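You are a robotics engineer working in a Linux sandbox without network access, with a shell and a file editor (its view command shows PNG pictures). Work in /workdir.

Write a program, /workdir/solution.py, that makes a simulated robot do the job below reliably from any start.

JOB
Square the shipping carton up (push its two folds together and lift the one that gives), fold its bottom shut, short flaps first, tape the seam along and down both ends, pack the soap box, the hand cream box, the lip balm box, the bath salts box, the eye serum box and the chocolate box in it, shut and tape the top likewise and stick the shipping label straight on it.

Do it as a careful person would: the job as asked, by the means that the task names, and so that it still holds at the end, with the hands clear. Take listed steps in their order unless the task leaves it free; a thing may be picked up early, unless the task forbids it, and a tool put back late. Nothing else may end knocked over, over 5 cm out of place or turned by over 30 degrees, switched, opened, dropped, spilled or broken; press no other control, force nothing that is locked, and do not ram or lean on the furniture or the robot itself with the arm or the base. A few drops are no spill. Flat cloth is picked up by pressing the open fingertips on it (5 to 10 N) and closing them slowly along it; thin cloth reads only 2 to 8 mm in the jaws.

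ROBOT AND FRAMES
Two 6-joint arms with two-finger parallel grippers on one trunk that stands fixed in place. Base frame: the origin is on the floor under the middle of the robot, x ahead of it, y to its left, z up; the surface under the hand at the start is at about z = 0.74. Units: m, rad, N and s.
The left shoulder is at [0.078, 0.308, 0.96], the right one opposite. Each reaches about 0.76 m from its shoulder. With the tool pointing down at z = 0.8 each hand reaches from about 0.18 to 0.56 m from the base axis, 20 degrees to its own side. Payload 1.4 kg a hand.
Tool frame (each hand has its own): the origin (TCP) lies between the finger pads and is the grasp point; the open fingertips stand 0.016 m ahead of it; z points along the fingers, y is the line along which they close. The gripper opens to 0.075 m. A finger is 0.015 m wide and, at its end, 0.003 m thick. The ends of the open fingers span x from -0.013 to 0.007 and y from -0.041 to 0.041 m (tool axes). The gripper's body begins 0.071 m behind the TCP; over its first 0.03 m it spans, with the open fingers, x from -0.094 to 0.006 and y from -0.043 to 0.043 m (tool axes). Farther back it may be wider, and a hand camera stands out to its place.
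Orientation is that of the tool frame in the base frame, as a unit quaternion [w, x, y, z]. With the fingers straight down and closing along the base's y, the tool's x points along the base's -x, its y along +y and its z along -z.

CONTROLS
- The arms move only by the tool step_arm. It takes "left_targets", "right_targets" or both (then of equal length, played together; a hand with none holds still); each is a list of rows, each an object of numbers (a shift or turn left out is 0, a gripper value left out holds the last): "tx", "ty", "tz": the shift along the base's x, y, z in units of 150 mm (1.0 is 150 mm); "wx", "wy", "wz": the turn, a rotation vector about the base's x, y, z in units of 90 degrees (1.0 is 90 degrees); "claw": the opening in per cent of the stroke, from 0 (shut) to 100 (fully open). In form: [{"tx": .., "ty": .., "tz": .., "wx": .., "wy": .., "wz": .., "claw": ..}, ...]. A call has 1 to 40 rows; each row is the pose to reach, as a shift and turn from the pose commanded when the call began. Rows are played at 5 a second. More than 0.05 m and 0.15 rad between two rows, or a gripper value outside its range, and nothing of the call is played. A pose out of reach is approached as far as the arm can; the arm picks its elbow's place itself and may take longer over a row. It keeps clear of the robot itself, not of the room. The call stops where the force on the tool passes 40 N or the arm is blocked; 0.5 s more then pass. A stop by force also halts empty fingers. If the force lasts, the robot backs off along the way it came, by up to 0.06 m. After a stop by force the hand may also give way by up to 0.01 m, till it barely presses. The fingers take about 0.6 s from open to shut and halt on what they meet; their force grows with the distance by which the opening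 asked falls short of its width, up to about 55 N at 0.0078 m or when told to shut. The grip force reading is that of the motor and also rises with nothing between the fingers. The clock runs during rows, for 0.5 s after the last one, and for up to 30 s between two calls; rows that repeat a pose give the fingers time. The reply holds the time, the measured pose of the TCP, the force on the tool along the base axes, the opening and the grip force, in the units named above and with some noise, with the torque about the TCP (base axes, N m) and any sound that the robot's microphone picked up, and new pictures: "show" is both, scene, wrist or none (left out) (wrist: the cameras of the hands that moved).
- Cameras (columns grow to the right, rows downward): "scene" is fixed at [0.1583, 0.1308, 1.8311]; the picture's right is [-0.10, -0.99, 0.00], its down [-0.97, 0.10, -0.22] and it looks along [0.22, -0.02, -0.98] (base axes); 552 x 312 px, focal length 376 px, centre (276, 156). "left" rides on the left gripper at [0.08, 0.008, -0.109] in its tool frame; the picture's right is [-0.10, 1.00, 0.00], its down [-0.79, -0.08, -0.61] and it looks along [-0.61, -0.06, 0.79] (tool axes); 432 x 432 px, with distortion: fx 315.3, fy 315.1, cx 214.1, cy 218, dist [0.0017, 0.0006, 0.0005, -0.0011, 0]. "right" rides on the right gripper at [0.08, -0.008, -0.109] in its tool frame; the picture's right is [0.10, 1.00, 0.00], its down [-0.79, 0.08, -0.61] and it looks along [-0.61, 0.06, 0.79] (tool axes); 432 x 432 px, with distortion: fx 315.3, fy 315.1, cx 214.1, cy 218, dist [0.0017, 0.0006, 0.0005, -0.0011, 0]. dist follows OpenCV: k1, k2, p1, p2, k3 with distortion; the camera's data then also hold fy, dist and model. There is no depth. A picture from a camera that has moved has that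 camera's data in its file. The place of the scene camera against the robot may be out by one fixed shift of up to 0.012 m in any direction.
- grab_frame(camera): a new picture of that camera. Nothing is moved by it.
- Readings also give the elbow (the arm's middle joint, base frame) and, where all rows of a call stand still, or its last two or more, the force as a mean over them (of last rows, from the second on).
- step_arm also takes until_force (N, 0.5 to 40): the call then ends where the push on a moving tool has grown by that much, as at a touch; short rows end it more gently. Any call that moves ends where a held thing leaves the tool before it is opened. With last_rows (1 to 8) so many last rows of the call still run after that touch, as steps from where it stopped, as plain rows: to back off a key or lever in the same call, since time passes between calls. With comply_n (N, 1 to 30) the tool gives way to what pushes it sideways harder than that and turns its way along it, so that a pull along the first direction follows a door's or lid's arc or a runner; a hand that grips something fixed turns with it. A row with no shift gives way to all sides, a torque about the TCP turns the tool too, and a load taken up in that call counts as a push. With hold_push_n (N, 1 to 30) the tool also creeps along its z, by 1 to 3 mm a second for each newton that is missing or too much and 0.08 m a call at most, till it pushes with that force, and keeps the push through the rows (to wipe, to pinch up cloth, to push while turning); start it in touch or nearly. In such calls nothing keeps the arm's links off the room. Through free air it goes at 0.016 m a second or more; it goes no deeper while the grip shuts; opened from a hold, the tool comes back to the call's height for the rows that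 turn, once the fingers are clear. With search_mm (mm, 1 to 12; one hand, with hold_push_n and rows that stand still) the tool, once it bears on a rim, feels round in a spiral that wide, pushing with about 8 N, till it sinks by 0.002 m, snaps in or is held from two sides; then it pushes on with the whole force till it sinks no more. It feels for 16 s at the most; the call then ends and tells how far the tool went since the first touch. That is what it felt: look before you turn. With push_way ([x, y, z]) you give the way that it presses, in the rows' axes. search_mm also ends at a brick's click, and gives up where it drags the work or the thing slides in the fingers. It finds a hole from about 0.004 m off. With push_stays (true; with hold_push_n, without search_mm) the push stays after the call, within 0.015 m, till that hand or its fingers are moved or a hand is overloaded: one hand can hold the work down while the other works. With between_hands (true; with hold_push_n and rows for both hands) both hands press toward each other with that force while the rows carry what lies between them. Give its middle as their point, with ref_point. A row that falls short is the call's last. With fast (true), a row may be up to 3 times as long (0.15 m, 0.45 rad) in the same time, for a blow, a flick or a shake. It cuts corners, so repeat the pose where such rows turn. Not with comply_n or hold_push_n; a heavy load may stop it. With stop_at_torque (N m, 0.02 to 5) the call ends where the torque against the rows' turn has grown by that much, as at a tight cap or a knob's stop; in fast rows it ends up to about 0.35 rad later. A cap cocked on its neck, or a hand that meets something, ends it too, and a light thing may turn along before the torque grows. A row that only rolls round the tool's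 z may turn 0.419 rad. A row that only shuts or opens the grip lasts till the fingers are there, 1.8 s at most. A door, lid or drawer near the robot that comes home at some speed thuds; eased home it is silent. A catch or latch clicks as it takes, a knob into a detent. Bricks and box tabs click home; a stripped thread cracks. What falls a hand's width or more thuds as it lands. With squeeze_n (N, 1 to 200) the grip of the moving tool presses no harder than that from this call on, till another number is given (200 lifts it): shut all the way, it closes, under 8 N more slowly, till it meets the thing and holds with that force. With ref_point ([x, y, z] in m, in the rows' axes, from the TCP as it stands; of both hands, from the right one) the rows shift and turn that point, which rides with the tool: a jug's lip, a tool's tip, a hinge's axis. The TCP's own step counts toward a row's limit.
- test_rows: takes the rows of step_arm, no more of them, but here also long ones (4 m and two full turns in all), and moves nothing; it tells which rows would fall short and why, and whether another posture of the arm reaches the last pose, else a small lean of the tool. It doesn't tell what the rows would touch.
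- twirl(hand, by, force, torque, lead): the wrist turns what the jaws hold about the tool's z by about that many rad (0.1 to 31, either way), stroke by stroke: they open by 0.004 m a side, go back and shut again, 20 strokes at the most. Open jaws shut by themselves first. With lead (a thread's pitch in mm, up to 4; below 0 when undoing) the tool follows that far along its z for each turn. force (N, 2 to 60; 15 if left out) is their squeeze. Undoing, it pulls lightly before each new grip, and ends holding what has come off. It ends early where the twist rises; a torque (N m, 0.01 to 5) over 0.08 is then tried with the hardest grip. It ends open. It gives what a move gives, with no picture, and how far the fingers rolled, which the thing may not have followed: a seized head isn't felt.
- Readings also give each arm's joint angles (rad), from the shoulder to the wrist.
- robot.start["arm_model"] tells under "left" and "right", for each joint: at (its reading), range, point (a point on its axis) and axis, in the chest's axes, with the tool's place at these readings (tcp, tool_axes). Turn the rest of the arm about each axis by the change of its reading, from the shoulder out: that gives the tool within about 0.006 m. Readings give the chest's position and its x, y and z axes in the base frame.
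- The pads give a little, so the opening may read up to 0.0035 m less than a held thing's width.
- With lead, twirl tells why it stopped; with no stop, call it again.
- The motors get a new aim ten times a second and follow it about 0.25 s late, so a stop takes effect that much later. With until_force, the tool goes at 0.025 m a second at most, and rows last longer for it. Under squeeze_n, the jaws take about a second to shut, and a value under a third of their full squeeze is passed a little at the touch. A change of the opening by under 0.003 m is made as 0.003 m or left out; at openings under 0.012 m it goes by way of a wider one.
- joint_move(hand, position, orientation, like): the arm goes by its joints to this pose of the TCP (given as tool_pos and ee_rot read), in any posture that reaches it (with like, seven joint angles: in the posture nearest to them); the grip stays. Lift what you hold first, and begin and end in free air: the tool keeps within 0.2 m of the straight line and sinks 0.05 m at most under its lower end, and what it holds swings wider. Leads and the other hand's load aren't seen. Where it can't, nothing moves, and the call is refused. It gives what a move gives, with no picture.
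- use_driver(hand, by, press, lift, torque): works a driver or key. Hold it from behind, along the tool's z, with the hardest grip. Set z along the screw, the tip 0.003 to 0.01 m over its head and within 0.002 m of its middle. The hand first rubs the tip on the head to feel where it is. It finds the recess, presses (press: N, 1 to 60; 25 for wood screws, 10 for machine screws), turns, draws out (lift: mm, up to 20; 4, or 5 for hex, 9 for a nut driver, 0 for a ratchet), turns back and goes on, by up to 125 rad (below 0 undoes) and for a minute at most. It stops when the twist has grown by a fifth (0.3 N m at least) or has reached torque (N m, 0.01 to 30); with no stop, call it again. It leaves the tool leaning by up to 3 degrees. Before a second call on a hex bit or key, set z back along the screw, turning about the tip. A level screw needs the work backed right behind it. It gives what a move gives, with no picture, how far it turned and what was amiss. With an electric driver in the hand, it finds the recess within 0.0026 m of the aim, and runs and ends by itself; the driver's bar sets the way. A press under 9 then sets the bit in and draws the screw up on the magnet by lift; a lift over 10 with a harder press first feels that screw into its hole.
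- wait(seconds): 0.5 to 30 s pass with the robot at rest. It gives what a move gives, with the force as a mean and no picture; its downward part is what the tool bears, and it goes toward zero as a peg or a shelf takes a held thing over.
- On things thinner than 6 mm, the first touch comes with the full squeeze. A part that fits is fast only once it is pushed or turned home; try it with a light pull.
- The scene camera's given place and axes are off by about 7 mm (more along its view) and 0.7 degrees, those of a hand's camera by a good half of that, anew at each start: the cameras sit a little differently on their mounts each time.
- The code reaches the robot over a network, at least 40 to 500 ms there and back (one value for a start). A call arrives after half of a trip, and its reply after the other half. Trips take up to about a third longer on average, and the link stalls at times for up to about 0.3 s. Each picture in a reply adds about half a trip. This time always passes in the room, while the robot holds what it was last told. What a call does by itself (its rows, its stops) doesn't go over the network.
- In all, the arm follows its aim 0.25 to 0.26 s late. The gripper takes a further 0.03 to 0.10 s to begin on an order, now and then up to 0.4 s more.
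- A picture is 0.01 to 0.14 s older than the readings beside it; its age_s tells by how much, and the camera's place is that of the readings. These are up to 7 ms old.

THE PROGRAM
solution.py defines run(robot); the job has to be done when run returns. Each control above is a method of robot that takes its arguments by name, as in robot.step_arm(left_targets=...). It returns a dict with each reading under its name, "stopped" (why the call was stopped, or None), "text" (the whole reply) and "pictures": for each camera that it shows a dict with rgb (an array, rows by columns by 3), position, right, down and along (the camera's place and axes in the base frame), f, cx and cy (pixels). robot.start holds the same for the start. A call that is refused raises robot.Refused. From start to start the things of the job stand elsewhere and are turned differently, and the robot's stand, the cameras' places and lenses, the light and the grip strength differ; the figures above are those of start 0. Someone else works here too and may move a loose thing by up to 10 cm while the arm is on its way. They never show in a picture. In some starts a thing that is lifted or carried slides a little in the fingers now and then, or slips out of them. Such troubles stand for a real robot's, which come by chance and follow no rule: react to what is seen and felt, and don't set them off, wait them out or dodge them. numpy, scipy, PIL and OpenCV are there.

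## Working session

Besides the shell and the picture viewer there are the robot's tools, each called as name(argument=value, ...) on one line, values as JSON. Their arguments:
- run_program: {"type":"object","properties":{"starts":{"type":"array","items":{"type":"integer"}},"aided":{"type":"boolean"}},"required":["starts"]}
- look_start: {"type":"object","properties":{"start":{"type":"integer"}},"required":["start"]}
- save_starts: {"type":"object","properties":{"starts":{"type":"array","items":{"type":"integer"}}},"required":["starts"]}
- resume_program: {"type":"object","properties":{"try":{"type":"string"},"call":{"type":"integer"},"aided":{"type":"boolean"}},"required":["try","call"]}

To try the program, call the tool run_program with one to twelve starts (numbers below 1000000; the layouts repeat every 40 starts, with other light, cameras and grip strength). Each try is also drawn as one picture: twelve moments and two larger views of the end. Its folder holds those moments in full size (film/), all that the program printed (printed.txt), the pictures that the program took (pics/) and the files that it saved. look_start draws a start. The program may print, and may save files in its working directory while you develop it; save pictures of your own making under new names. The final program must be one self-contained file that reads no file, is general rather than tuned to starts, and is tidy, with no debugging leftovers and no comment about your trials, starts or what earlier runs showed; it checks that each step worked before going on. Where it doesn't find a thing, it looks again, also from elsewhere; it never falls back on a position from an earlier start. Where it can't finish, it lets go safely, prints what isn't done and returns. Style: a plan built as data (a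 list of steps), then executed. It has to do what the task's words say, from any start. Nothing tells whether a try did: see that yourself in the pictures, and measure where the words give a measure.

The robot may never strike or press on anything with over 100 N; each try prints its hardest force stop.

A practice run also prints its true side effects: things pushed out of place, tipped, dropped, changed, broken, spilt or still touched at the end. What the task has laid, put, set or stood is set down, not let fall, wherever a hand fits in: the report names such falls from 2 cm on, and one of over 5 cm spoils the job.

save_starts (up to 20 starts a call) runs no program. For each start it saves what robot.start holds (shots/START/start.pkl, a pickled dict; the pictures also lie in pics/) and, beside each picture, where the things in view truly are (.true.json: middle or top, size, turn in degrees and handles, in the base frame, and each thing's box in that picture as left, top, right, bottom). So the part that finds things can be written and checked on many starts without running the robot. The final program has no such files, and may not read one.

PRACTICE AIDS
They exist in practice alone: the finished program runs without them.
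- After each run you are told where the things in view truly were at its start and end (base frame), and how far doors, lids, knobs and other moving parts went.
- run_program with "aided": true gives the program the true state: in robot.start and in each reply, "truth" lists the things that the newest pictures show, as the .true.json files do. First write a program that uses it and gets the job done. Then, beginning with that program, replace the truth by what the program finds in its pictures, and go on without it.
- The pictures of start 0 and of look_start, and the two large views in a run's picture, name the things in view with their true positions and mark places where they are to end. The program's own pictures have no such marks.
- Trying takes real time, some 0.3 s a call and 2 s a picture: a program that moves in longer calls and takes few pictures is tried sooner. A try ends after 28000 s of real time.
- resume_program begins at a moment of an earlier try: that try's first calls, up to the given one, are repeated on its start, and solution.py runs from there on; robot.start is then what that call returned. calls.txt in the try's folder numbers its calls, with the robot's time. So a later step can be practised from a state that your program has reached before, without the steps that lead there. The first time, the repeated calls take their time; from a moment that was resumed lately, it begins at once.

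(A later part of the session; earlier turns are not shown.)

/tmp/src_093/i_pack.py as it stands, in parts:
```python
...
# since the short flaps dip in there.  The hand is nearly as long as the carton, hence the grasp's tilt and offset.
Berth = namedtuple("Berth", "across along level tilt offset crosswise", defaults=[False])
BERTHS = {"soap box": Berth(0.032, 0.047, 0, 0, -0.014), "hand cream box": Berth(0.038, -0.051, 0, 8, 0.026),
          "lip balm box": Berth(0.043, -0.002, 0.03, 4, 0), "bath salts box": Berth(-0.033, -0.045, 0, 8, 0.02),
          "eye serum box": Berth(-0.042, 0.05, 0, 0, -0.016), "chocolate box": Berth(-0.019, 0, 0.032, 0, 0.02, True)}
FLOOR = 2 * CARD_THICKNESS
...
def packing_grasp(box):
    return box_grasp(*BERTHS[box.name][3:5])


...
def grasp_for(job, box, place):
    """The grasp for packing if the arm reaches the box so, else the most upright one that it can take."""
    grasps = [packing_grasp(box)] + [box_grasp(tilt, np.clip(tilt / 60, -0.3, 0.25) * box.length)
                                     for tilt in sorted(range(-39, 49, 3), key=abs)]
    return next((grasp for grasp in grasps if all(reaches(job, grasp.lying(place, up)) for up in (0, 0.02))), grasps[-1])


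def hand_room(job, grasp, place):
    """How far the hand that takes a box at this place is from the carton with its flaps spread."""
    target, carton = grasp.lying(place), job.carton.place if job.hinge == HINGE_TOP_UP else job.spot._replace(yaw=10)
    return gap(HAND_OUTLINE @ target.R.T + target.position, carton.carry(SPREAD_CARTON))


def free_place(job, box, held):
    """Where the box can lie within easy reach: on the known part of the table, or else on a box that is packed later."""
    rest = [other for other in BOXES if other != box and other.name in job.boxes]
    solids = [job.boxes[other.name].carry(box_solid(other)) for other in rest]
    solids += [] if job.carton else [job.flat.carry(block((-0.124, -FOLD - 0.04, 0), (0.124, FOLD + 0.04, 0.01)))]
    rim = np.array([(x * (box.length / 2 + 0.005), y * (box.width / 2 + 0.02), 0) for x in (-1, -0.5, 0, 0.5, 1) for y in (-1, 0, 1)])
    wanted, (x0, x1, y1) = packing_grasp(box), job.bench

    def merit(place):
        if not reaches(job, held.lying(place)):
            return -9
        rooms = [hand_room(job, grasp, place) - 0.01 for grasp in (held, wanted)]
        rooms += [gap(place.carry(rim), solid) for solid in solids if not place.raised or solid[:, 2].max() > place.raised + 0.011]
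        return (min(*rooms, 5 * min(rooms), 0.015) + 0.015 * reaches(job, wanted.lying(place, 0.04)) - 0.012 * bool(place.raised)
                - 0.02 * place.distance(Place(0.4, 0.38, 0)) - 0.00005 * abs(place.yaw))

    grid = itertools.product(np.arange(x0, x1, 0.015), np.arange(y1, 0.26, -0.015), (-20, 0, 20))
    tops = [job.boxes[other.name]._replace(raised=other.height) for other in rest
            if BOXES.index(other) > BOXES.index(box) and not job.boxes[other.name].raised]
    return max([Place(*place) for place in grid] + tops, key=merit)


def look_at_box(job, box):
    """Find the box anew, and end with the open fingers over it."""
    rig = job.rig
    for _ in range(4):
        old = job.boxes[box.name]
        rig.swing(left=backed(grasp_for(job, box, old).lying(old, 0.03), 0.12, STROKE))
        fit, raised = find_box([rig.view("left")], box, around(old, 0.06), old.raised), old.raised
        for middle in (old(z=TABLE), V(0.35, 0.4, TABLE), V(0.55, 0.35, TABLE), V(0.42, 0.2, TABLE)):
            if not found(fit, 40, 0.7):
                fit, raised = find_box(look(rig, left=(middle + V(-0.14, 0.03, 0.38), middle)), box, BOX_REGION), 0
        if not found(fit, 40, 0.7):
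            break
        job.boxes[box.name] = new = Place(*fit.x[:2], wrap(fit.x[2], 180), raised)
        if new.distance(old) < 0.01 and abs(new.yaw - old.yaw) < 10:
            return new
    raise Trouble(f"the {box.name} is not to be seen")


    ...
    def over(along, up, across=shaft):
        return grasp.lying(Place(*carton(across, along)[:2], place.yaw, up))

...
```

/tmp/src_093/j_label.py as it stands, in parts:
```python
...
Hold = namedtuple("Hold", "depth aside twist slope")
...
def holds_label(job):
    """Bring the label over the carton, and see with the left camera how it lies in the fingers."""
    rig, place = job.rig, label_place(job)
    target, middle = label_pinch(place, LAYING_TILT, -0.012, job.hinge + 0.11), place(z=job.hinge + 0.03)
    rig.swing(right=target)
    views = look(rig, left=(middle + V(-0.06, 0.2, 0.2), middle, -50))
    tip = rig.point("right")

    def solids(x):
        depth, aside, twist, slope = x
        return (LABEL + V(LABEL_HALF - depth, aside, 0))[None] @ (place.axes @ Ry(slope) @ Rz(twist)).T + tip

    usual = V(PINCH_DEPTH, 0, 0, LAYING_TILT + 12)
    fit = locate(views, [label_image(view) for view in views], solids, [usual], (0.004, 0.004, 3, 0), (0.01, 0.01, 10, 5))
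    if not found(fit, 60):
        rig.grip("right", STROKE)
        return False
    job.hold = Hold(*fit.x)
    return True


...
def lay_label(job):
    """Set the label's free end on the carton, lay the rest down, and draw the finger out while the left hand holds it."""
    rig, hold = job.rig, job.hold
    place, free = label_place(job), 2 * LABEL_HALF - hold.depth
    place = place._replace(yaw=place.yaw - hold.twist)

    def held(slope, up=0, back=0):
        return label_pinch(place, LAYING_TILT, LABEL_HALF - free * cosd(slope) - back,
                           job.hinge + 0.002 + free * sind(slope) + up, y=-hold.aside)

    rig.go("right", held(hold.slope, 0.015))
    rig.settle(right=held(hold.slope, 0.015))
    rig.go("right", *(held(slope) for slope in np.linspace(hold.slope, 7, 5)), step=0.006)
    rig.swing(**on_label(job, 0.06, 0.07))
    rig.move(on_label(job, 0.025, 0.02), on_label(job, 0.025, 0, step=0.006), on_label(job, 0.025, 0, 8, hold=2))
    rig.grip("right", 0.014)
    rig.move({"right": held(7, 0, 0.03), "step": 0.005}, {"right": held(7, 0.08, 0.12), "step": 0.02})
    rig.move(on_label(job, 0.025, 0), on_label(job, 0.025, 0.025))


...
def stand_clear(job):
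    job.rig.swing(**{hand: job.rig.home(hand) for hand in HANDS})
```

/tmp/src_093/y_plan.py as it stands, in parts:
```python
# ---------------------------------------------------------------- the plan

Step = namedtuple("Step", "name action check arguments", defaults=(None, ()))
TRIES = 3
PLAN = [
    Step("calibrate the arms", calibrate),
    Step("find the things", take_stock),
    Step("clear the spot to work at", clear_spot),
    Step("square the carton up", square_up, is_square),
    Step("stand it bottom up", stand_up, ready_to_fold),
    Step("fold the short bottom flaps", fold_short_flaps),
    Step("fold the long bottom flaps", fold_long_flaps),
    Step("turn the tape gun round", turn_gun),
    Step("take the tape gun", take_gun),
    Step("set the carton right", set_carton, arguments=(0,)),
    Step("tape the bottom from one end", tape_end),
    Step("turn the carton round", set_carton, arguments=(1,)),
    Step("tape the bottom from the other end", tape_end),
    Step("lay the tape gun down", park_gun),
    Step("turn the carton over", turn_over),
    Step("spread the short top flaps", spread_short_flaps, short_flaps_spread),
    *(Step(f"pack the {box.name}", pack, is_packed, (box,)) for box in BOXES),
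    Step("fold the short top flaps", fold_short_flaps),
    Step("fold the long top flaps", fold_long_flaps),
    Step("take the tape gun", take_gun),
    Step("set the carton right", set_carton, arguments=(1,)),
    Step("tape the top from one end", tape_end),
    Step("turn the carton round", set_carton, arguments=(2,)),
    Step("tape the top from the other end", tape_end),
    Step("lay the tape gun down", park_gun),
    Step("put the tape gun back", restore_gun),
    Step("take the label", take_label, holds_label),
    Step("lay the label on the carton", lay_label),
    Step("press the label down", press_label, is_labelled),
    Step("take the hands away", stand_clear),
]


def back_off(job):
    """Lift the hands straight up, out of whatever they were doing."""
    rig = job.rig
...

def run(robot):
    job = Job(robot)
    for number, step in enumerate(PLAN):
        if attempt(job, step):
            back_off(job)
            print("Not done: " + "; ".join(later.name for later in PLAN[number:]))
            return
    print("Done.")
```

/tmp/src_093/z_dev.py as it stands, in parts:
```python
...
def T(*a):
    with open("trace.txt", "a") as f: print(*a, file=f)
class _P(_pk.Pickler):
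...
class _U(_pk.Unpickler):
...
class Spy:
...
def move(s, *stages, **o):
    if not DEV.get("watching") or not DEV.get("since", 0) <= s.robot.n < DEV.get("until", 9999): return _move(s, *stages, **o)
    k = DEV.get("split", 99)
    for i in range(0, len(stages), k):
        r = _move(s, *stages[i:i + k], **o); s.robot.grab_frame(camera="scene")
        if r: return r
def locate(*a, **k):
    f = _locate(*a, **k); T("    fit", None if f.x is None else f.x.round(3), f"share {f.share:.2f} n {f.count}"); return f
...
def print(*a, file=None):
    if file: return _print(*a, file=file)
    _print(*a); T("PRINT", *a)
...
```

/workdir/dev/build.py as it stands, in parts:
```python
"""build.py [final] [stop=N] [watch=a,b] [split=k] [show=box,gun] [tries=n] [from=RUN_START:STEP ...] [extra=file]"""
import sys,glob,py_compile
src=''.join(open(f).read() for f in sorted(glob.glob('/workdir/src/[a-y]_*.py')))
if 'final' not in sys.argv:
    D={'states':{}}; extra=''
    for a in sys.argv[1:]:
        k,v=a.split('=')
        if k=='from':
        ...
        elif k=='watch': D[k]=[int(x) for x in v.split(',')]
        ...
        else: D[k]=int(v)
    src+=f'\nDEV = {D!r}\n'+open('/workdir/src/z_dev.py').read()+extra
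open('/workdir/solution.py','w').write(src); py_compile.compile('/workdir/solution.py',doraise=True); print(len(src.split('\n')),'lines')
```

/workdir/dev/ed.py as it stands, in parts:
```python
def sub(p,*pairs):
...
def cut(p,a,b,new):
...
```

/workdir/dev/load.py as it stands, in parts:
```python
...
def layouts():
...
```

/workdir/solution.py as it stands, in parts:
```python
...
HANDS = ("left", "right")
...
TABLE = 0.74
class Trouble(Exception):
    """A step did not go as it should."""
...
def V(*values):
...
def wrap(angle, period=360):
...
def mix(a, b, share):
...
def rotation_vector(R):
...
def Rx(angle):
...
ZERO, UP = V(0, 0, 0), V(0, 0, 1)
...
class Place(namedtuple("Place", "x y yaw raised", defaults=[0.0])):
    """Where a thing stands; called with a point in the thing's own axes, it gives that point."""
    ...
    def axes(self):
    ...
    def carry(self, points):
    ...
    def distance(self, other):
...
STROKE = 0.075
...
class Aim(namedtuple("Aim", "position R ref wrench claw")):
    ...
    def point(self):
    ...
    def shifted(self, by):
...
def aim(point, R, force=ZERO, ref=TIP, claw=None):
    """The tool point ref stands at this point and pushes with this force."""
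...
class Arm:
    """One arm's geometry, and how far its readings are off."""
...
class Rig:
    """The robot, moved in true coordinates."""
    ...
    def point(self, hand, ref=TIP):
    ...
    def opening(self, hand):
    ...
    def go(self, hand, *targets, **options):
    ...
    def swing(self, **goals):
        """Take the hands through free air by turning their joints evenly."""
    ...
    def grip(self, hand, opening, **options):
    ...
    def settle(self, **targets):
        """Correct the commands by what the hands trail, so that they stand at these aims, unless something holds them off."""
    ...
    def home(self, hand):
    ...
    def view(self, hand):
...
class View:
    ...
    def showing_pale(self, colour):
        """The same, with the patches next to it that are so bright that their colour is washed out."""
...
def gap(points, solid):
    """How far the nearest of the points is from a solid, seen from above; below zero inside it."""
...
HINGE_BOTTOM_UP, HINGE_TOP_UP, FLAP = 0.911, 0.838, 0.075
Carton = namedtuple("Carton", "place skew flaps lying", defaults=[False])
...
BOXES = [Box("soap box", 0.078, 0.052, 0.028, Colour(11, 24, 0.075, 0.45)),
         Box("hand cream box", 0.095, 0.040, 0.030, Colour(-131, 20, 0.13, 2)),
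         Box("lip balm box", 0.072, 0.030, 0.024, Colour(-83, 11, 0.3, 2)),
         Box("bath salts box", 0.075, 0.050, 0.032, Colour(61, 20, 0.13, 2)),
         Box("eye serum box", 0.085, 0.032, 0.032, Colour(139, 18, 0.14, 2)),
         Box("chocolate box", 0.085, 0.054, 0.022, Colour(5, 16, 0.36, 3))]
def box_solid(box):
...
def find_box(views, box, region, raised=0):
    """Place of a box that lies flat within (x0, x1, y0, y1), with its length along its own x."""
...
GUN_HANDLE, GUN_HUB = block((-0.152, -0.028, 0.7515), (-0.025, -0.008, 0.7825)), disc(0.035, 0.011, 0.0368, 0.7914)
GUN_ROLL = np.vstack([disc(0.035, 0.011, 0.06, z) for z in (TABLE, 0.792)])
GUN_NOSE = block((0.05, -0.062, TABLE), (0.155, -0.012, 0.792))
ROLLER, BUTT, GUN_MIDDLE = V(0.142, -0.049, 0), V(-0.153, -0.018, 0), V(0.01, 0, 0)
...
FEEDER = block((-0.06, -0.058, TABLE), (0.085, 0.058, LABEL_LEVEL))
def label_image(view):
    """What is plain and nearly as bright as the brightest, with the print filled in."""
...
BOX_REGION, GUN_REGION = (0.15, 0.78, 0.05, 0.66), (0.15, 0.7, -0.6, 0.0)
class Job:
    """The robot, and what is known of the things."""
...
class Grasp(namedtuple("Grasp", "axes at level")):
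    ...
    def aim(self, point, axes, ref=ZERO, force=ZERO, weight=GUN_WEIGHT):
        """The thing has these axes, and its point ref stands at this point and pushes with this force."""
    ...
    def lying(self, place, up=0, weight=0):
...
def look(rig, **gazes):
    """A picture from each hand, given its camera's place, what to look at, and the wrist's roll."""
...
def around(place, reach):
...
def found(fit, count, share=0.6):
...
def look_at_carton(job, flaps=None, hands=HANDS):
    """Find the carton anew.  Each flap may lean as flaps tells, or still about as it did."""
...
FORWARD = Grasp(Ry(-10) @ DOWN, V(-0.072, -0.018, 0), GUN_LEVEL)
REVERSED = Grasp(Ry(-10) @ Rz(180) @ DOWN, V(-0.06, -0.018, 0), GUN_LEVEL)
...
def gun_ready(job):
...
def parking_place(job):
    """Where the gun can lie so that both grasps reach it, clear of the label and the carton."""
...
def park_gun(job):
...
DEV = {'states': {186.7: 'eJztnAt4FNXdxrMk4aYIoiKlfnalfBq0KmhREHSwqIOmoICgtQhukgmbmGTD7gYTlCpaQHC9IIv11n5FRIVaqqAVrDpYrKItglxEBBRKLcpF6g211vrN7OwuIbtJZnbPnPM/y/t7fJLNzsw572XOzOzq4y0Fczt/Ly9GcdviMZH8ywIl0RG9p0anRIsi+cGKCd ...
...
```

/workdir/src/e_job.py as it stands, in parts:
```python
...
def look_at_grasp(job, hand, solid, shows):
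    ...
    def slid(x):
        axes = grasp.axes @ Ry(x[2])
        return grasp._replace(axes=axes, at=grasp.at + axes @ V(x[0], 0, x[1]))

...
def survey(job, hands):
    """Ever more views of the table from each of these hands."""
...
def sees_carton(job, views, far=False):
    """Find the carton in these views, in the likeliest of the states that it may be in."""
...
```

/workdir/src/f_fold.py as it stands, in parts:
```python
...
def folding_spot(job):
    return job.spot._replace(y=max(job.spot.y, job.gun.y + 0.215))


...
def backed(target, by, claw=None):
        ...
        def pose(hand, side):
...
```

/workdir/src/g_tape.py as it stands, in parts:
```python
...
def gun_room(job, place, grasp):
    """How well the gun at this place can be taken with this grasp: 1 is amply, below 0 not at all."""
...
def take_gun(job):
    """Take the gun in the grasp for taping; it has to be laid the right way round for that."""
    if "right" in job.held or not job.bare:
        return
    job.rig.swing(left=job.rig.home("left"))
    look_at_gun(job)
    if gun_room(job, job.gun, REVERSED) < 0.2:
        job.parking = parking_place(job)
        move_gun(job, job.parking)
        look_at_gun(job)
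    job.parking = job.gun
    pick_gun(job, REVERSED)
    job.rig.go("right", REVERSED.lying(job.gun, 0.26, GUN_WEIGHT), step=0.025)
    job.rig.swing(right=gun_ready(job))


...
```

```bash
cd /workdir; cat > /tmp/e2.py <<'EOF'
exec(open('/workdir/dev/ed.py').read())
sub('src/f_fold.py',('    return job.spot._replace(y=max(job.spot.y, job.gun.y + 0.215))','    return job.spot if job.parking else job.spot._replace(y=max(job.spot.y, job.gun.y + 0.215))'))
cut('src/i_pack.py','def look_at_box',None,'''def is_inside(job, place):
    return job.hinge == HINGE_TOP_UP and place.distance(job.carton.place) < 0.1


def sees_box(job, box, views, region, levels):
    """Find the box in these views, at the level that fits best."""
    fits = [(find_box(views, box, region, level), level) for level in levels]
    fit, level = max(fits, key=lambda pair: pair[0].share + 0.1 * (pair is fits[0]))
    if found(fit, 35, 0.6):
        job.boxes[box.name] = Place(*fit.x[:2], wrap(fit.x[2], 180), level)
        return True
    return False


def sees_box_inside(job, box):
    """Look into the carton from above, and find both the carton and the box."""
    views = []
    for x, y, roll in ((-0.09, 0, 45), (-0.04, 0.04, 60)):
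        views += look(job.rig, left=(job.carton.place(x, y, 1.14), job.carton.place(z=0.8), roll))
        levels = [FLOOR + level for level in (BERTHS[box.name].level, 0, 0.03)]
        if sees_carton(job, views) and sees_box(job, box, views, around(job.carton.place, 0.11), levels):
            return is_inside(job, job.boxes[box.name])
    return False


def look_at_box(job, box):
    """Find the box anew; if it lies outside the carton, end with the open fingers over it."""
    rig = job.rig
    for _ in range(4):
        old = job.boxes[box.name]
        if not is_inside(job, old):
            rig.swing(left=backed(grasp_for(job, box, old).lying(old, 0.03), 0.12, STROKE))
            if sees_box(job, box, [rig.view("left")], around(old, 0.12), (old.raised, 0)):
                new = job.boxes[box.name]
                if new.distance(old) < 0.01 and abs(new.yaw - old.yaw) < 10:
                    return
                continue
        if job.hinge == HINGE_TOP_UP and sees_box_inside(job, box):
            return
        if not any(sees_box(job, box, views["left"][-3:], BOX_REGION, (0, 0.03)) for views in survey(job, ["left"])):
            break
    raise Trouble(f"the {box.name} is not to be seen")


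def holds_box(rig, box):
    return abs(rig.opening("left") + 0.0015 - box.width) < 0.005


def check_box(job, box):
    """Make sure that the box still sits in the fingers as it was taken."""
    if not holds_box(job.rig, box):
        raise Trouble(f"the {box.name} slipped out")
    look_at_grasp(job, "left", box_solid(box), lambda view: view.showing_pale(box.colour))


def close_on_box(job, box, grasp, target, opening):
    rig = job.rig
    rig.move({"left": backed(target, 0.04, opening), "step": 0.02}, {"left": target}, step=0.008)
    rig.settle(left=target)
    rig.grip("left", 0, squeeze_n=25)
    if not holds_box(rig, box):
        rig.grip("left", opening, squeeze_n=200)
        raise Trouble(f"the {box.name} is not between the fingers")
    job.held["left"] = grasp


def pick_box(job, box):
    place = job.boxes[box.name]
    grasp = grasp_for(job, box, place)
    close_on_box(job, box, grasp, grasp.lying(place), box.width + 0.02)
    job.rig.go("left", grasp.lying(place, 0.03))


def set_down(job, box, target, gape):
    rig, above = job.rig, target.shifted(0.012 * UP)
    rig.go("left", above)
    rig.settle(left=above)
    if not holds_box(rig, box):
        raise Trouble(f"the {box.name} slipped out")
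    rig.go("left", rig.aims["left"].shifted(-0.016 * UP), step=0.005)
    rig.grip("left", box.width + gape, squeeze_n=200)
    del job.held["left"]


def put_aside(job, box):
    """Lay the box that is held at a free place."""
    rig, grasp = job.rig, job.held["left"]
    place = free_place(job, box, grasp)
    rise = max(TABLE + 0.075 + max(other.raised for other in (place, *job.boxes.values())) - rig.point("left")[2], 0)
    lifted = rig.aims["left"].shifted(rise * UP)
    rig.go("left", lifted, grasp.lying(place, lifted.position[2] - grasp.lying(place).position[2]), step=0.025)
    check_box(job, box)
    set_down(job, box, job.held["left"].lying(place), 0.016)
    job.boxes[box.name] = place
    rig.go("left", backed(rig.aims["left"], 0.06), step=0.02)


def crowding(job):
    """The boxes that could not be picked up once the carton stands at its spot."""
    return [box for box in BOXES if hand_room(job, grasp_for(job, box, job.boxes[box.name]), job.boxes[box.name]) < 0.004]


def clear_spot(job):
    for box in crowding(job):
        if "left" not in job.held:
            look_at_box(job, box)
            pick_box(job, box)
        put_aside(job, box)


def berth_of(job, box):
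    berth, carton = BERTHS[box.name], job.carton.place
    return Place(*carton(berth.across, berth.along)[:2], carton.yaw - 90 * (not berth.crosswise), FLOOR + berth.level)


def way_in(job, box, grasp, place):
    """Aims that lead from over the carton to the box at this place in it.

    The fingers slant towards the wall, since they are thick at the root; the box touches down on its inner edge.
    """
    carton, crosswise = job.carton.place, BERTHS[box.name].crosswise
    across, along, _ = (place() - carton()) @ carton.axes
    edge = V(0, 0 if crosswise else -np.sign(across) * box.width / 2, 0)
    shaft = Place(*carton(across * crosswise, 0.2 * along)[:2], place.yaw)
    return [grasp.lying(shaft, up) for up in (0.165, place.raised + 0.095)] + [
        grasp.aim(place(*edge) + (TABLE + up) * UP, place.axes @ Rx(-13 * np.sign(edge[1])), edge, weight=0) for up in (0.045, 0)]


def fetch(job, box):
    """Take the box as its berth needs, by way of a free place if it lies out of reach for that, and hold it over the carton."""
    rig, grasp = job.rig, packing_grasp(box)
    if "left" in job.held:
        put_aside(job, box)
    look_at_box(job, box)
    place, berth = job.boxes[box.name], berth_of(job, box)
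    if is_inside(job, place):
        over, *further, target = way_in(job, box, grasp, place._replace(yaw=berth.yaw + wrap(place.yaw - berth.yaw, 180)))
        rig.swing(left=over._replace(claw=box.width + 0.012))
        rig.go("left", *further, step=0.015)
        close_on_box(job, box, grasp, target, box.width + 0.012)
        rig.go("left", *further[::-1], over, step=0.015)
        return
    pick_box(job, box)
    if not np.allclose(job.held["left"].axes, grasp.axes):
        put_aside(job, box)
        look_at_box(job, box)
        pick_box(job, box)
    rig.go("left", grasp.lying(job.boxes[box.name]._replace(raised=0.165)),
           grasp.lying(Place(*job.carton.place(0, 0.2)[:2], mix(berth.yaw, 0, 0.3), 0.17)), step=0.025)


def pack(job, box):
    fetch(job, box)
    rig, place = job.rig, berth_of(job, box)
    rig.go("left", way_in(job, box, job.held["left"], place)[0], step=0.025)
    check_box(job, box)
    over, *further, target = way_in(job, box, job.held["left"], place)
    job.boxes[box.name] = place
    rig.go("left", *further, step=0.015)
    set_down(job, box, target, 0.007)
    rig.move({"left": backed(target, 0.04)}, {"left": further[0], "step": 0.02}, {"left": over, "step": 0.025})


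def is_packed(job, box):
    if not sees_box_inside(job, box):
        return False
    place, berth = job.boxes[box.name], berth_of(job, box)
    across, along, _ = (place() - berth()) @ job.carton.place.axes
    return abs(across) < 0.012 and abs(along) < BERTHS[box.name].play and abs(wrap(place.yaw - berth.yaw, 180)) < 12


''')
sub('src/i_pack.py',('"across along level tilt offset crosswise", defaults=[False])','"across along level tilt offset play crosswise", defaults=[0.012, False])'),
 ('Berth(0.043, -0.002, 0.03, 4, 0)','Berth(0.043, -0.002, 0.03, 4, 0, 0.0035)'),('Berth(-0.019, 0, 0.032, 0, 0.02, True)','Berth(-0.019, 0, 0.032, 0, 0.02, 0.01, True)'),
 ('[other for other in BOXES if other != box and other.name in job.boxes]','[other for other in BOXES if other != box]'))
sub('src/j_label.py',('''    views = look(rig, left=(middle + V(-0.06, 0.2, 0.2), middle, -50))
    tip = rig.point("right")
''','''    tip, views = rig.point("right"), []
'''),('''    fit = locate(views, [label_image(view) for view in views], solids, [usual], (0.004, 0.004, 3, 0), (0.01, 0.01, 10, 5))
    if not found(fit, 60):
        rig.grip("right", STROKE)
        return False
    job.hold = Hold(*fit.x)
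    return True
''','''    for eye in (V(-0.06, 0.2, 0.2), V(-0.12, 0.16, 0.26)):
        views += look(rig, left=(middle + eye, middle, -50))
        fit = locate(views, [label_image(view) for view in views], solids, [usual], (0.004, 0.004, 3, 0), (0.01, 0.01, 10, 5))
        if found(fit, 60):
            job.held["right"] = Hold(*fit.x)
            return True
    return False
'''),('rig, hold = job.rig, job.hold','rig, hold = job.rig, job.held["right"]'),
('''    rig.grip("right", 0.014)
''','''    rig.grip("right", 0.014)
    del job.held["right"]
'''))
open('/workdir/src/y_plan.py','w').write('''# ---------------------------------------------------------------- the plan

# After a failure the plan is taken up again so many steps back; a step that finds its work done does nothing.
Step = namedtuple("Step", "name action check arguments back", defaults=(None, (), 0))
TRIES = 5


def sealing(face):
    return [
        Step(f"fold the short {face} flaps", fold_short_flaps),
        Step(f"fold the long {face} flaps", fold_long_flaps, long_flaps_folded),
        Step("take the tape gun", take_gun),
        Step("set the carton right", present_bare_end, back=1),
        Step(f"tape the {face} from one end", tape_end, back=2),
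        Step("turn the carton round", present_bare_end, back=3),
        Step(f"tape the {face} from the other end", tape_end, back=4),
        Step(f"lay the gun down and inspect the {face} tape", park_gun, is_taped, back=5),
    ]


PLAN = [
    Step("calibrate the arms", calibrate),
    Step("find the things", take_stock),
    Step("clear the spot to work at", clear_spot),
    Step("square the carton up", square_up, is_square),
    Step("stand it bottom up", stand_up, ready_to_fold),
    *sealing("bottom"),
    Step("turn the carton over", turn_over, is_top_up),
    Step("spread the short top flaps", spread_short_flaps, short_flaps_spread),
    *(Step(f"pack the {box.name}", pack, is_packed, (box,)) for box in BOXES),
    *sealing("top"),
    Step("put the tape gun back", restore_gun, gun_is_back),
    Step("take the label", take_label, holds_label),
    Step("lay the label on the carton", lay_label),
    Step("press the label down", press_label, is_labelled),
    Step("take the hands away", stand_clear),
]


def withdraw(job):
    """Draw the hands back and up out of whatever they were doing, and find the carton anew."""
    rig, stages, rests = job.rig, [{}, {}], {}
    for hand in HANDS:
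        p, R = rig.pose(hand)
        if isinstance(job.held.get(hand), Grasp) and rig.opening(hand) < 0.012:
            del job.held[hand]
        start, height, grasp = aim(p, R, ref=ZERO), job.hinge + 0.11, job.held.get(hand)
        if grasp is None:
            start, rests[hand] = backed(start, 0.04, min(rig.opening(hand) + 0.012, STROKE)), rig.home(hand)
        elif hand == "right" and isinstance(grasp, Grasp):
            start, rests[hand] = grasp.aim(p, R @ grasp.axes.T, ROLLER * 0 + grasp.at), gun_ready(job)
            height = max(1.03, height + p[2] - (p + R @ grasp.axes.T @ (ROLLER - grasp.at))[2])
        stages[0][hand], stages[1][hand] = start, start.shifted(max(height - start.position[2], 0) * UP)
    rig.move(*stages, step=0.02, may_stop=True)
    rig.swing(**rests)
    if job.carton and job.free_hands:
        look_at_carton(job)


def let_go(job):
    """Lay down what the hands hold, and take them away."""
    if isinstance(job.held.get("right"), Grasp):
        park_gun(job)
    if "left" in job.held:
        put_aside(job, min(BOXES, key=lambda box: abs(box.width - job.rig.opening("left"))))
    stand_clear(job)


def attempt(job, step):
    """Do a step and check it.  Returns whether it worked."""
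    try:
        step.action(job, *step.arguments)
        if step.check is None or step.check(job, *step.arguments):
            return True
        print(f"{step.name}: that did not work")
    except (Trouble, job.rig.robot.Refused) as trouble:
        print(f"{step.name}: {trouble}")
    return False


def execute(job, number=0):
    """Work through the plan.  Returns the steps that are not done."""
    failures = Counter()
    while number < len(PLAN) and failures[number] < TRIES:
        job.failures = failures[number]
        if attempt(job, PLAN[number]):
            number += 1
        else:
            failures[number] += 1
            attempt(job, Step("withdraw", withdraw))
            number -= PLAN[number].back * (failures[number] < TRIES)
    return PLAN[number:]


def run(robot):
    job = Job(robot)
    left_over = execute(job)
    if left_over:
        attempt(job, Step("let go", let_go))
        print("Not done: " + "; ".join(step.name for step in left_over))
    else:
        print("Done.")
'''.replace('ROLLER * 0 + grasp.at','grasp.at'))
cut('src/z_dev.py','def run(robot):',None,'''_attempt, _look_at_grasp, _tape_shows = attempt, look_at_grasp, tape_shows
class Stop(BaseException): pass
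def in_hand(job, hand, name):
    t = next((t for t in SPY.truth or [] if name in t["name"] and "centre" in t), None); p, R = job.rig.pose(hand)
    return t and f"{t['name']} in tool {((V(*t['centre']) - p) @ R * 1000).round(0)} y{t.get('yaw')} t{t.get('tilt')}"
def look_at_grasp(job, hand, *a):
    g = _look_at_grasp(job, hand, *a); o = job.held[hand]
    T("    GRASP", hand, g and ((g.at - o.at) @ o.axes * 1000).round(1), g and np.degrees(rotation_vector(o.axes.T @ g.axes)[1]).round(1)); return g
def tape_shows(*a):
    r = _tape_shows(*a); T("    TAPE", r.round(2)); return r
def attempt(job, step):
    k = next((i for i, s in enumerate(PLAN) if s is step), None)
    if k is not None and k >= DEV.get("stop", 99): raise Stop
    T(f"==== {k} {step.name}"); DEV["watching"] = k in DEV.get("watch", ())
    ok = _attempt(job, step)
    if ok and k is not None:
        job.rig.reading.pop("pictures", None); b = _io.BytesIO(); _P(b).dump((k + 1, SPY.n, job))
        with open(f"state_{k + 1}.txt", "w") as f: f.write(f"{SPY.n} {round(SPY.t, 2)} " + _b64.b64encode(_zl.compress(b.getvalue())).decode())
    return ok
def run(robot):
    global SPY
    SPY = Spy(robot); first = 0
    if DEV["states"]:
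        loaded = [_U(_io.BytesIO(_zl.decompress(_b64.b64decode(b)))).load() for b in DEV["states"].values()]
        first, SPY.n, job = min(loaded, key=lambda e: sum(np.abs(np.subtract(e[2].rig.reading[k], robot.start[k])).sum() for k in ("left_joint angles", "right_joint angles") if k in robot.start))
        for k, v in Job(SPY).__dict__.items(): job.__dict__.setdefault(k, v)
        for k, v in Rig(SPY).__dict__.items(): job.rig.__dict__.setdefault(k, v)
        if "hinge" in job.__dict__:
            job.carton = job.carton and job.carton._replace(hinge=min((HINGE_BOTTOM_UP, HINGE_TOP_UP), key=lambda h: abs(h - job.__dict__["hinge"]))); del job.__dict__["hinge"]
            job.held = {"right": job.grasp} if job.grasp else {}; job.bare = set(HANDS); job.parking = job.gun if first > 7 else None
            if job.carton: job.boxes = {b.name: job.boxes.get(b.name) or berth_of(job, b) for b in BOXES}
            first -= first > 7
    else: job = Job(SPY)
    first += DEV.get("shift", 0)
    if "before" in DEV: DEV["before"](job)
    try:
        rest = execute(job, first)
        if rest: print("FAILED", rest[0].name); attempt(job, Step("let go", let_go))
        else: print("ok", SPY.n, round(SPY.t))
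    except Stop: print("stopped", SPY.n, round(SPY.t))
    except Exception: T(_tb.format_exc()); print(_tb.format_exc()[-200:]); return
    if "after" in DEV: DEV["after"](job)
''')
EOF
python3 /tmp/e2.py; python3 dev/build.py show=box,gun,label; python3 -m pyflakes solution.py 2>&1 | head; cat > /tmp/p.py <<'EOF'
exec(open('/workdir/dev/load.py').read())
for i,s in enumerate(PLAN): print(i,s.name,end='; ')
L=layouts()
class R:
    start={}
print()
for n,d in L.items():
    job=Job.__new__(Job); job.rig=type('r',(),{})(); job.rig.arms={h:Arm(h) for h in HANDS}; job.gun=d['gun']; job.label=d['label']; job.boxes=d['boxes']; job.parking=None
    nearest = min(place.y for place in job.boxes.values() if place.x < 0.55)
    job.spot = Place(0.412, np.clip(max(nearest - 0.245, job.gun.y + 0.29), 0.035, 0.095), 15)
    job.carton=Carton(folding_spot(job),0,(0,0,0,0))
    t=time.time(); p=parking_place(job); m=job.rig.arms['right'].margin
    print(n,V(*job.gun[:3]).round(2),V(*p[:3]).round(3),'room %.2f fwd %.2f home %.2f/%.2f feeder %.3f t%.1f'%(gun_room(job,p,REVERSED),m(FORWARD.lying(p)),m(FORWARD.lying(job.gun)),gun_room(job,job.gun,REVERSED),min(gap(p.carry(s),job.label.carry(FEEDER)) for s in (GUN_ROLL,GUN_NOSE,GUN_HANDLE)),time.time()-t))
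EOF
python3 /tmp/p.py
```

```text
2126 lines
python3.13: No module named pyflakes
0 calibrate the arms; 1 find the things; 2 clear the spot to work at; 3 square the carton up; 4 stand it bottom up; 5 fold the short bottom flaps; 6 fold the long bottom flaps; 7 take the tape gun; 8 set the carton right; 9 tape the bottom from one end; 10 turn the carton round; 11 tape the bottom from the other end; 12 lay the gun down and inspect the bottom tape; 13 turn the carton over; 14 spread the short top flaps; 15 pack the soap box; 16 pack the hand cream box; 17 pack the lip balm box; 18 pack the bath salts box; 19 pack the eye serum box; 20 pack the chocolate box; 21 fold the short top flaps; 22 fold the long top flaps; 23 take the tape gun; 24 set the carton right; 25 tape the top from one end; 26 turn the carton round; 27 tape the top from the other end; 28 lay the gun down and inspect the top tape; 29 put the tape gun back; 30 take the label; 31 lay the label on the carton; 32 press the label down; 33 take the hands away; 
0 [ 0.44 -0.21 -0.3 ] [  0.423  -0.162 -30.   ] room 0.45 fwd 0.98 home 0.92/-4.15 feeder 0.014 t1.1
1 [ 0.41 -0.25 12.  ] [  0.457  -0.305 -60.   ] room 1.00 fwd 0.90 home 0.76/-4.51 feeder 0.031 t1.0
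2 [ 0.47 -0.31 10.21] [  0.49  -0.27 -50.  ] room 0.44 fwd 0.96 home 1.04/-3.70 feeder 0.011 t1.0
3 [ 0.52 -0.27 13.32] [  0.483  -0.278 -50.   ] room 0.52 fwd 0.98 home 1.01/-4.04 feeder 0.016 t1.0
4 [ 0.39 -0.18 -7.  ] [  0.483  -0.23  -52.   ] room 0.81 fwd 0.87 home 0.75/-2.15 feeder 0.026 t1.1
5 [ 0.51 -0.21 11.  ] [  0.337  -0.245 -80.   ] room 0.52 fwd 0.24 home 1.02/-5.22 feeder 0.013 t1.1
6 [ 0.54 -0.21  6.  ] [  0.37   -0.277 -80.   ] room 1.00 fwd 0.38 home 0.96/-5.18 feeder 0.030 t1.1
7 [ 0.51 -0.31 -2.11] [  0.35  -0.32 -80.  ] room 0.82 fwd 0.52 home 1.04/-5.34 feeder 0.023 t1.0
8 [ 0.48 -0.11  0.  ] [  0.424  -0.135 -26.   ] room 0.35 fwd 1.03 home 0.99/-2.83 feeder 0.017 t1.0
9 [ 0.48 -0.22  6.  ] [  0.377  -0.289 -76.   ] room 1.00 fwd 0.51 home 1.09/-5.12 feeder 0.027 t1.0
10 [  0.15  -0.35 -60.  ] [  0.363  -0.348 -82.   ] room 1.00 fwd 0.59 home -0.13/-4.08 feeder 0.218 t0.9
11 [ 0.49 -0.32 12.  ] [  0.357  -0.325 -88.   ] room 0.80 fwd 0.40 home 1.07/-3.31 feeder 0.022 t0.9
12 [  0.54  -0.12 -13.15] [  0.383  -0.264 -72.   ] room 1.00 fwd 0.50 home 0.82/-2.09 feeder 0.026 t1.1
13 [ 0.51 -0.25  5.36] [  0.337  -0.263 -80.   ] room 0.56 fwd 0.30 home 1.03/-5.32 feeder 0.022 t1.1
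14 [ 0.48 -0.17 17.  ] [  0.476  -0.24  -52.   ] room 0.88 fwd 0.89 home 1.07/-5.26 feeder 0.022 t1.0
15 [ 0.44 -0.37 -0.35] [  0.477  -0.313 -60.   ] room 0.99 fwd 0.93 home 0.91/-3.89 feeder 0.025 t0.9
16 [ 0.38 -0.22 11.  ] [  0.423  -0.217 -40.   ] room 0.54 fwd 0.91 home 0.66/-5.34 feeder 0.014 t1.0
17 [ 0.48 -0.35 -7.86] [  0.404  -0.345 -94.   ] room 1.00 fwd 0.36 home 1.09/-5.28 feeder 0.029 t0.9
18 [ 0.47 -0.21  5.  ] [  0.423  -0.163 -30.   ] room 0.44 fwd 0.98 home 1.06/-4.86 feeder 0.032 t1.1
19 [ 0.41 -0.25  6.9 ] [  0.483  -0.256 -50.   ] room 0.76 fwd 0.96 home 0.74/-5.28 feeder 0.021 t1.1
20 [ 0.42 -0.28  6.38] [  0.436  -0.315 -60.   ] room 1.00 fwd 0.93 home 0.79/-4.62 feeder 0.026 t1.0
21 [ 0.53 -0.28  4.96] [  0.343  -0.312 -80.   ] room 0.68 fwd 0.49 home 0.98/-4.84 feeder 0.020 t1.0
22 [ 0.46 -0.18  2.41] [  0.423  -0.165 -34.   ] room 0.50 fwd 0.99 home 1.05/-4.08 feeder 0.018 t1.1
23 [ 0.53 -0.35  5.41] [  0.377  -0.335 -84.   ] room 1.00 fwd 0.51 home 0.98/-3.88 feeder 0.027 t1.0
24 [ 0.39 -0.2  -4.  ] [  0.437  -0.204 -40.   ] room 0.82 fwd 1.00 home 0.71/-3.09 feeder 0.024 t1.0
25 [ 0.39 -0.25  4.44] [  0.483  -0.259 -50.   ] room 0.77 fwd 0.97 home 0.65/-5.36 feeder 0.019 t1.1
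26 [ 0.4  -0.17 -2.  ] [  0.463  -0.243 -52.   ] room 1.00 fwd 0.89 home 0.77/-2.72 feeder 0.027 t1.2
27 [ 0.48 -0.29  3.67] [  0.483  -0.296 -56.   ] room 0.71 fwd 0.97 home 1.05/-4.89 feeder 0.018 t1.0
28 [ 0.38 -0.14  5.  ] [  0.49   -0.249 -66.   ] room 0.87 fwd 0.66 home 0.79/-2.91 feeder 0.025 t1.2
29 [ 0.52 -0.19 -1.56] [  0.423  -0.161 -30.   ] room 0.45 fwd 0.98 home 0.99/-4.00 feeder 0.016 t1.1
30 [ 0.43 -0.26 12.  ] [  0.477  -0.25  -50.   ] room 0.93 fwd 0.96 home 0.83/-4.27 feeder 0.024 t1.1
31 [ 0.55 -0.26  7.59] [  0.424  -0.25  -44.   ] room 0.44 fwd 0.89 home 0.92/-4.93 feeder 0.011 t1.1
32 [ 0.54 -0.12 13.  ] [  0.424  -0.127 -26.   ] room 0.33 fwd 1.04 home 0.86/-4.85 feeder 0.009 t1.2
33 [  0.47  -0.24 -10.83] [  0.47   -0.282 -56.   ] room 1.00 fwd 0.92 home 1.01/-3.39 feeder 0.026 t1.2
34 [ 0.39 -0.35 13.25] [  0.483  -0.316 -60.   ] room 0.93 fwd 0.94 home 0.71/-2.09 feeder 0.024 t1.1
35 [ 0.34 -0.18  5.  ] [  0.437  -0.202 -40.   ] room 0.81 fwd 0.99 home 0.52/-3.26 feeder 0.024 t1.3
36 [ 0.45 -0.16 -1.44] [  0.443  -0.231 -46.   ] room 1.00 fwd 0.96 home 1.04/-3.22 feeder 0.065 t1.2
37 [ 0.39 -0.36 12.  ] [  0.443  -0.356 -66.   ] room 1.00 fwd 0.93 home 0.73/-2.17 feeder 0.025 t1.1
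38 [ 0.5  -0.18  0.  ] [  0.424  -0.129 -26.   ] room 0.36 fwd 1.04 home 1.02/-3.83 feeder 0.016 t1.2
39 [ 0.48 -0.32 -7.61] [  0.41   -0.244 -40.   ] room 0.41 fwd 0.82 home 1.07/-5.12 feeder 0.011 t1.1
```

```bash
cd /workdir; sed -i 's/if gun_room(job, job.gun, REVERSED) < 0.2:/if gun_room(job, job.gun, REVERSED) < 0:/' src/g_tape.py; cat > dev/lint.py <<'EOF'
"""undefined / unused global names of solution.py"""
import ast,builtins,symtable,re,glob
src=''.join(open(f).read() for f in sorted(glob.glob('/workdir/src/[a-y]_*.py')))
top=symtable.symtable(src,'s','exec'); defined={s.get_name() for s in top.get_symbols() if s.is_assigned() or s.is_imported() or s.is_namespace()}
def walk(t):
    for s in t.get_symbols():
        if s.is_global() and s.is_referenced() and s.get_name() not in defined and not hasattr(builtins,s.get_name()): print('undefined',t.get_name(),s.get_name())
        if t.get_type()=='function' and s.is_local() and not s.is_referenced() and not s.is_parameter() and s.get_name()!='_' and not any(s.get_name() in [x.get_name() for x in c.get_symbols()] for c in t.get_children()): print('unused local',t.get_name(),s.get_name())
    for c in t.get_children(): walk(c)
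walk(top)
for n in defined:
    if len(re.findall(r'\b'+n+r'\b',src))<2 and n!='run': print('unused',n)
EOF
python3 dev/lint.py; python3 dev/build.py show=box,gun,label tries=3
```

```text
unused local play new
unused local play first
unused local scene shape
unused local scene shape
unused local find_carton mean
unused local find_carton turns
unused local survey x
unused local survey y
unused local survey back
unused local survey roll
unused local look_at_carton target
unused local look_at_carton back
unused local look_at_carton aside
unused local look_at_carton height
unused local look_at_carton roll
unused local gun_room walls
unused local tape_shows colour
unused local is_taped x
unused local is_taped y
unused local is_taped z
unused local is_taped place
unused local way_in edge
unused local way_in shaft
unused frame
2128 lines
```

run_program(starts=[53,84], aided=true)

```text
start 53: the program ran to its end; ended at 215 s after 100 calls; force stops 0; side effects: none; picture: runs/096_start53/film.png
truly, at the start (base frame, m): shipping carton middle [0.485, 0.11, 0.742], turned -90.0 degrees; soap box middle [0.39, 0.31, 0.754], turned -86.0 degrees; hand cream box middle [0.39, 0.405, 0.755], turned -95.0 degrees; lip balm box middle [0.512, 0.31, 0.752], turned -93.0 degrees; bath salts box middle [0.512, 0.405, 0.756], turned -84.0 degrees; eye serum box middle [0.634, 0.31, 0.756], turned -88.0 degrees; chocolate box middle [0.634, 0.405, 0.751], turned -94.0 degrees; shipping label middle [0.47, -0.41, 0.815], turned -90.0 degrees; shipping carton back bottom flap middle [0.399, -0.04, 0.751], turned to 0.0 degrees (shut 90.0, open 0.0); shipping carton left bottom flap middle [0.403, 0.145, 0.748], turned to 0.0 degrees (shut 90.0,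 open 0.0); shipping carton front bottom flap middle [0.399, 0.11, 0.742], turned to 0.0 degrees (shut 90.0, open 0.0); shipping carton back wall middle [0.485, -0.04, 0.751], turned to 178.0 degrees (shut 90.0, open 0.0); shipping carton left wall middle [0.485, 0.145, 0.748], turned to 2.0 degrees (shut 90.0, open 0.0); shipping carton left top flap middle [0.567, 0.145, 0.748], turned to 0.0 degrees (shut 90.0, open 0.0); shipping carton back top flap middle [0.571, -0.04, 0.751], turned to 0.0 degrees (shut 90.0, open 0.0); shipping carton front top flap middle [0.571, 0.11, 0.742], turned to 0.0 degrees (shut 90.0, open 0.0)
truly, at the end (base frame, m): shipping carton middle [0.485, 0.11, 0.742], turned -90.0 degrees; soap box middle [0.39, 0.31, 0.754], turned -86.0 degrees; shipping carton inside top [0.443, 0.11, 0.818], turned -90.0 degrees; hand cream box middle [0.39, 0.405, 0.755], turned -95.0 degrees; lip balm box middle [0.512, 0.31, 0.752], turned -93.0 degrees; bath salts box middle [0.512, 0.405, 0.756], turned -84.0 degrees; eye serum box middle [0.634, 0.31, 0.756], turned -88.0 degrees; chocolate box middle [0.634, 0.405, 0.751], turned -94.0 degrees; shipping label middle [0.47, -0.41, 0.815], turned -90.0 degrees; shipping carton left bottom flap middle [0.403, 0.145, 0.748], turned to 0.0 degrees (shut 90.0, open 0.0); shipping carton front bottom flap middle [0.399, 0.11, 0.742], turned to 0.0 degrees (shut 90.0, open 0.0); shipping carton right bottom flap middle [0.403, -0.075, 0.744], turned to -0.0 degrees (shut 90.0, open 0.0); shipping carton back bottom flap middle [0.399, -0.04, 0.751], turned to 0.0 degrees (shut 90.0, open 0.0); shipping carton left wall middle [0.485, 0.145, 0.748], turned to 2.0 degrees (shut 90.0, open 0.0)
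truly, parts that move: shipping carton back bottom flap turns from 90 (shut) to 0 (open) degrees: 0 at the start, 0 to 0 on the way, 0 at the end; shipping carton left bottom flap turns from 90 (shut) to 0 (open) degrees: 0 at the start, 0 to 0 on the way, 0 at the end; shipping carton front bottom flap turns from 90 (shut) to 0 (open) degrees: 0 at the start, 0 to 0 on the way, 0 at the end; shipping carton back wall turns from 90 (shut) to 0 (open) degrees: 178 at the start, 178 to 178 on the way, 178 at the end; shipping carton left wall turns from 90 (shut) to 0 (open) degrees: 2 at the start, 2 to 2 on the way, 2 at the end; shipping carton left top flap turns from 90 (shut) to 0 (open) degrees: 0 at the start, 0 to 0 on the way, 0 at the end; shipping carton back top flap turns from 90 (shut) to 0 (open) degrees: 0 at the start, 0 to 0 on the way, 0 at the end; shipping carton front top flap turns from 90 (shut) to 0 (open) degrees: 0 at the start, 0 to 0 on the way, 0 at the end
find the things: not all the things are to be seen
find the things: not all the things are to be seen
find the things: not all the things are to be seen
FAILED find the things

start 84: the program ran to its end; ended at 178 s after 101 calls; force stops 0; side effects: none; picture: runs/096_start84/film.png
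truly, at the start (base frame, m): shipping carton middle [0.471, 0.168, 0.742], turned -122.0 degrees; soap box middle [0.263, 0.379, 0.754], turned -88.0 degrees; shipping carton inside top [0.435, 0.19, 0.818], turned -122.0 degrees; hand cream box middle [0.277, 0.469, 0.755], turned -121.0 degrees; lip balm box middle [0.359, 0.386, 0.752], turned -72.0 degrees; bath salts box middle [0.403, 0.487, 0.756], turned -116.0 degrees; eye serum box middle [0.521, 0.34, 0.756], turned -111.0 degrees; chocolate box middle [0.555, 0.474, 0.751], turned -119.0 degrees; shipping label middle [0.356, -0.36, 0.815], turned -88.0 degrees; shipping carton right bottom flap middle [0.304, 0.053, 0.744], turned to -0.0 degrees (shut 90.0, open 0.0); shipping carton back bottom flap middle [0.319, 0.085, 0.751], turned to 0.0 degrees (shut 90.0, open 0.0); shipping carton right wall middle [0.374, 0.01, 0.744], turned to 2.0 degrees (shut 90.0, open 0.0); shipping carton back wall middle [0.392, 0.04, 0.751], turned to 178.0 degrees (shut 90.0, open 0.0); shipping carton back top flap middle [0.466, -0.005, 0.751], turned to 0.0 degrees (shut 90.0, open 0.0); shipping carton left bottom flap middle [0.419, 0.241, 0.748], turned to 0.0 degrees (shut 90.0, open 0.0); shipping carton front bottom flap middle [0.397, 0.213, 0.742], turned to 0.0 degrees (shut 90.0, open 0.0)
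truly, at the end (base frame, m): shipping carton middle [0.471, 0.168, 0.742], turned -122.0 degrees; soap box middle [0.263, 0.379, 0.754], turned -88.0 degrees; shipping carton inside top [0.435, 0.19, 0.818], turned -122.0 degrees; lip balm box middle [0.359, 0.386, 0.752], turned -72.0 degrees; bath salts box middle [0.403, 0.487, 0.756], turned -116.0 degrees; eye serum box middle [0.521, 0.34, 0.756], turned -111.0 degrees; chocolate box middle [0.555, 0.474, 0.751], turned -119.0 degrees; shipping label middle [0.356, -0.36, 0.815], turned -88.0 degrees; shipping carton back bottom flap middle [0.319, 0.085, 0.751], turned to 0.0 degrees (shut 90.0, open 0.0); label feeder middle [0.382, -0.359, 0.777], turned -88.0 degrees; blue tape gun middle [0.391, -0.177, 0.769], turned -7.0 degrees; shipping carton right bottom flap middle [0.304, 0.053, 0.744], turned to -0.0 degrees (shut 90.0, open 0.0); shipping carton front bottom flap middle [0.397, 0.213, 0.742], turned to 0.0 degrees (shut 90.0, open 0.0); shipping carton left bottom flap middle [0.419, 0.241, 0.748], turned to 0.0 degrees (shut 90.0, open 0.0); shipping carton back wall middle [0.392, 0.04, 0.751], turned to 178.0 degrees (shut 90.0, open 0.0); shipping carton right wall middle [0.374, 0.01, 0.744], turned to 2.0 degrees (shut 90.0, open 0.0)
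truly, parts that move: shipping carton right bottom flap turns from 90 (shut) to 0 (open) degrees: -0 at the start, -0 to -0 on the way, -0 at the end; shipping carton back bottom flap turns from 90 (shut) to 0 (open) degrees: 0 at the start, 0 to 0 on the way, 0 at the end; shipping carton right wall turns from 90 (shut) to 0 (open) degrees: 2 at the start, 2 to 2 on the way, 2 at the end; shipping carton back wall turns from 90 (shut) to 0 (open) degrees: 178 at the start, 178 to 178 on the way, 178 at the end; shipping carton back top flap turns from 90 (shut) to 0 (open) degrees: 0 at the start, 0 to 0 on the way, 0 at the end; shipping carton left bottom flap turns from 90 (shut) to 0 (open) degrees: 0 at the start, 0 to 0 on the way, 0 at the end; shipping carton front bottom flap turns from 90 (shut) to 0 (open) degrees: 0 at the start, 0 to 0 on the way, 0 at the end; shipping carton left wall turns from 90 (shut) to 0 (open) degrees: 2 at the start, 2 to 2 on the way, 2 at the end
find the things: not all the things are to be seen
find the things: not all the things are to be seen
find the things: not all the things are to be seen
FAILED find the things
```

```bash
cd /workdir; for s in 53 84; do F=1 X=1 dev/s.sh 96_$s 1 200 | grep -E "fit" | head -48 | tail -8; echo; done; F=1 X=1 dev/s.sh 93_61 1 200 | grep -E "fit" | head -8
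```

```text
 fit [0.388 0.31 4.266] share 0.89 n 230
 fit [0.39 0.406 -4.994] share 0.95 n 227
 fit [0.512 0.31 -2.215] share 0.93 n 212
 fit [0.513 0.407 6.427] share 0.94 n 207
 fit [0.632 0.31 1.767] share 1.01 n 141
 fit [0.636 0.406 -4.453] share 1.00 n 161
 fit [0.509 -0.252 4.208] share 0.93 n 351
 fit [0.293 -0.562 -1.406] share 0.21 n 44

 fit [0.263 0.38 4.123] share 0.74 n 189
 fit [0.277 0.47 -29.53] share 0.94 n 252
 fit [0.359 0.388 19.224] share 0.80 n 146
 fit [0.402 0.489 -24.979] share 0.89 n 176
 fit [0.522 0.345 -21.146] share 0.83 n 218
 fit [0.557 0.479 -28.876] share 1.00 n 197
 fit [0.391 -0.174 -7.74] share 0.85 n 218
 fit [0.294 -0.521 0.305] share 0.12 n 25

 fit [0.386 0.263 4.519] share 0.79 n 64
 fit [0.388 0.357 -4.995] share 1.00 n 69
 fit [0.51 0.262 -3.13] share 0.99 n 83
 fit [0.511 0.356 5.834] share 0.99 n 91
 fit [0.631 0.261 1.885] share 0.99 n 73
 fit [0.63 0.356 -3.121] share 0.95 n 83
 fit [0.507 -0.304 4.834] share 1.00 n 152
 fit [0.468 -0.461 0.809] share 1.00 n 104
```

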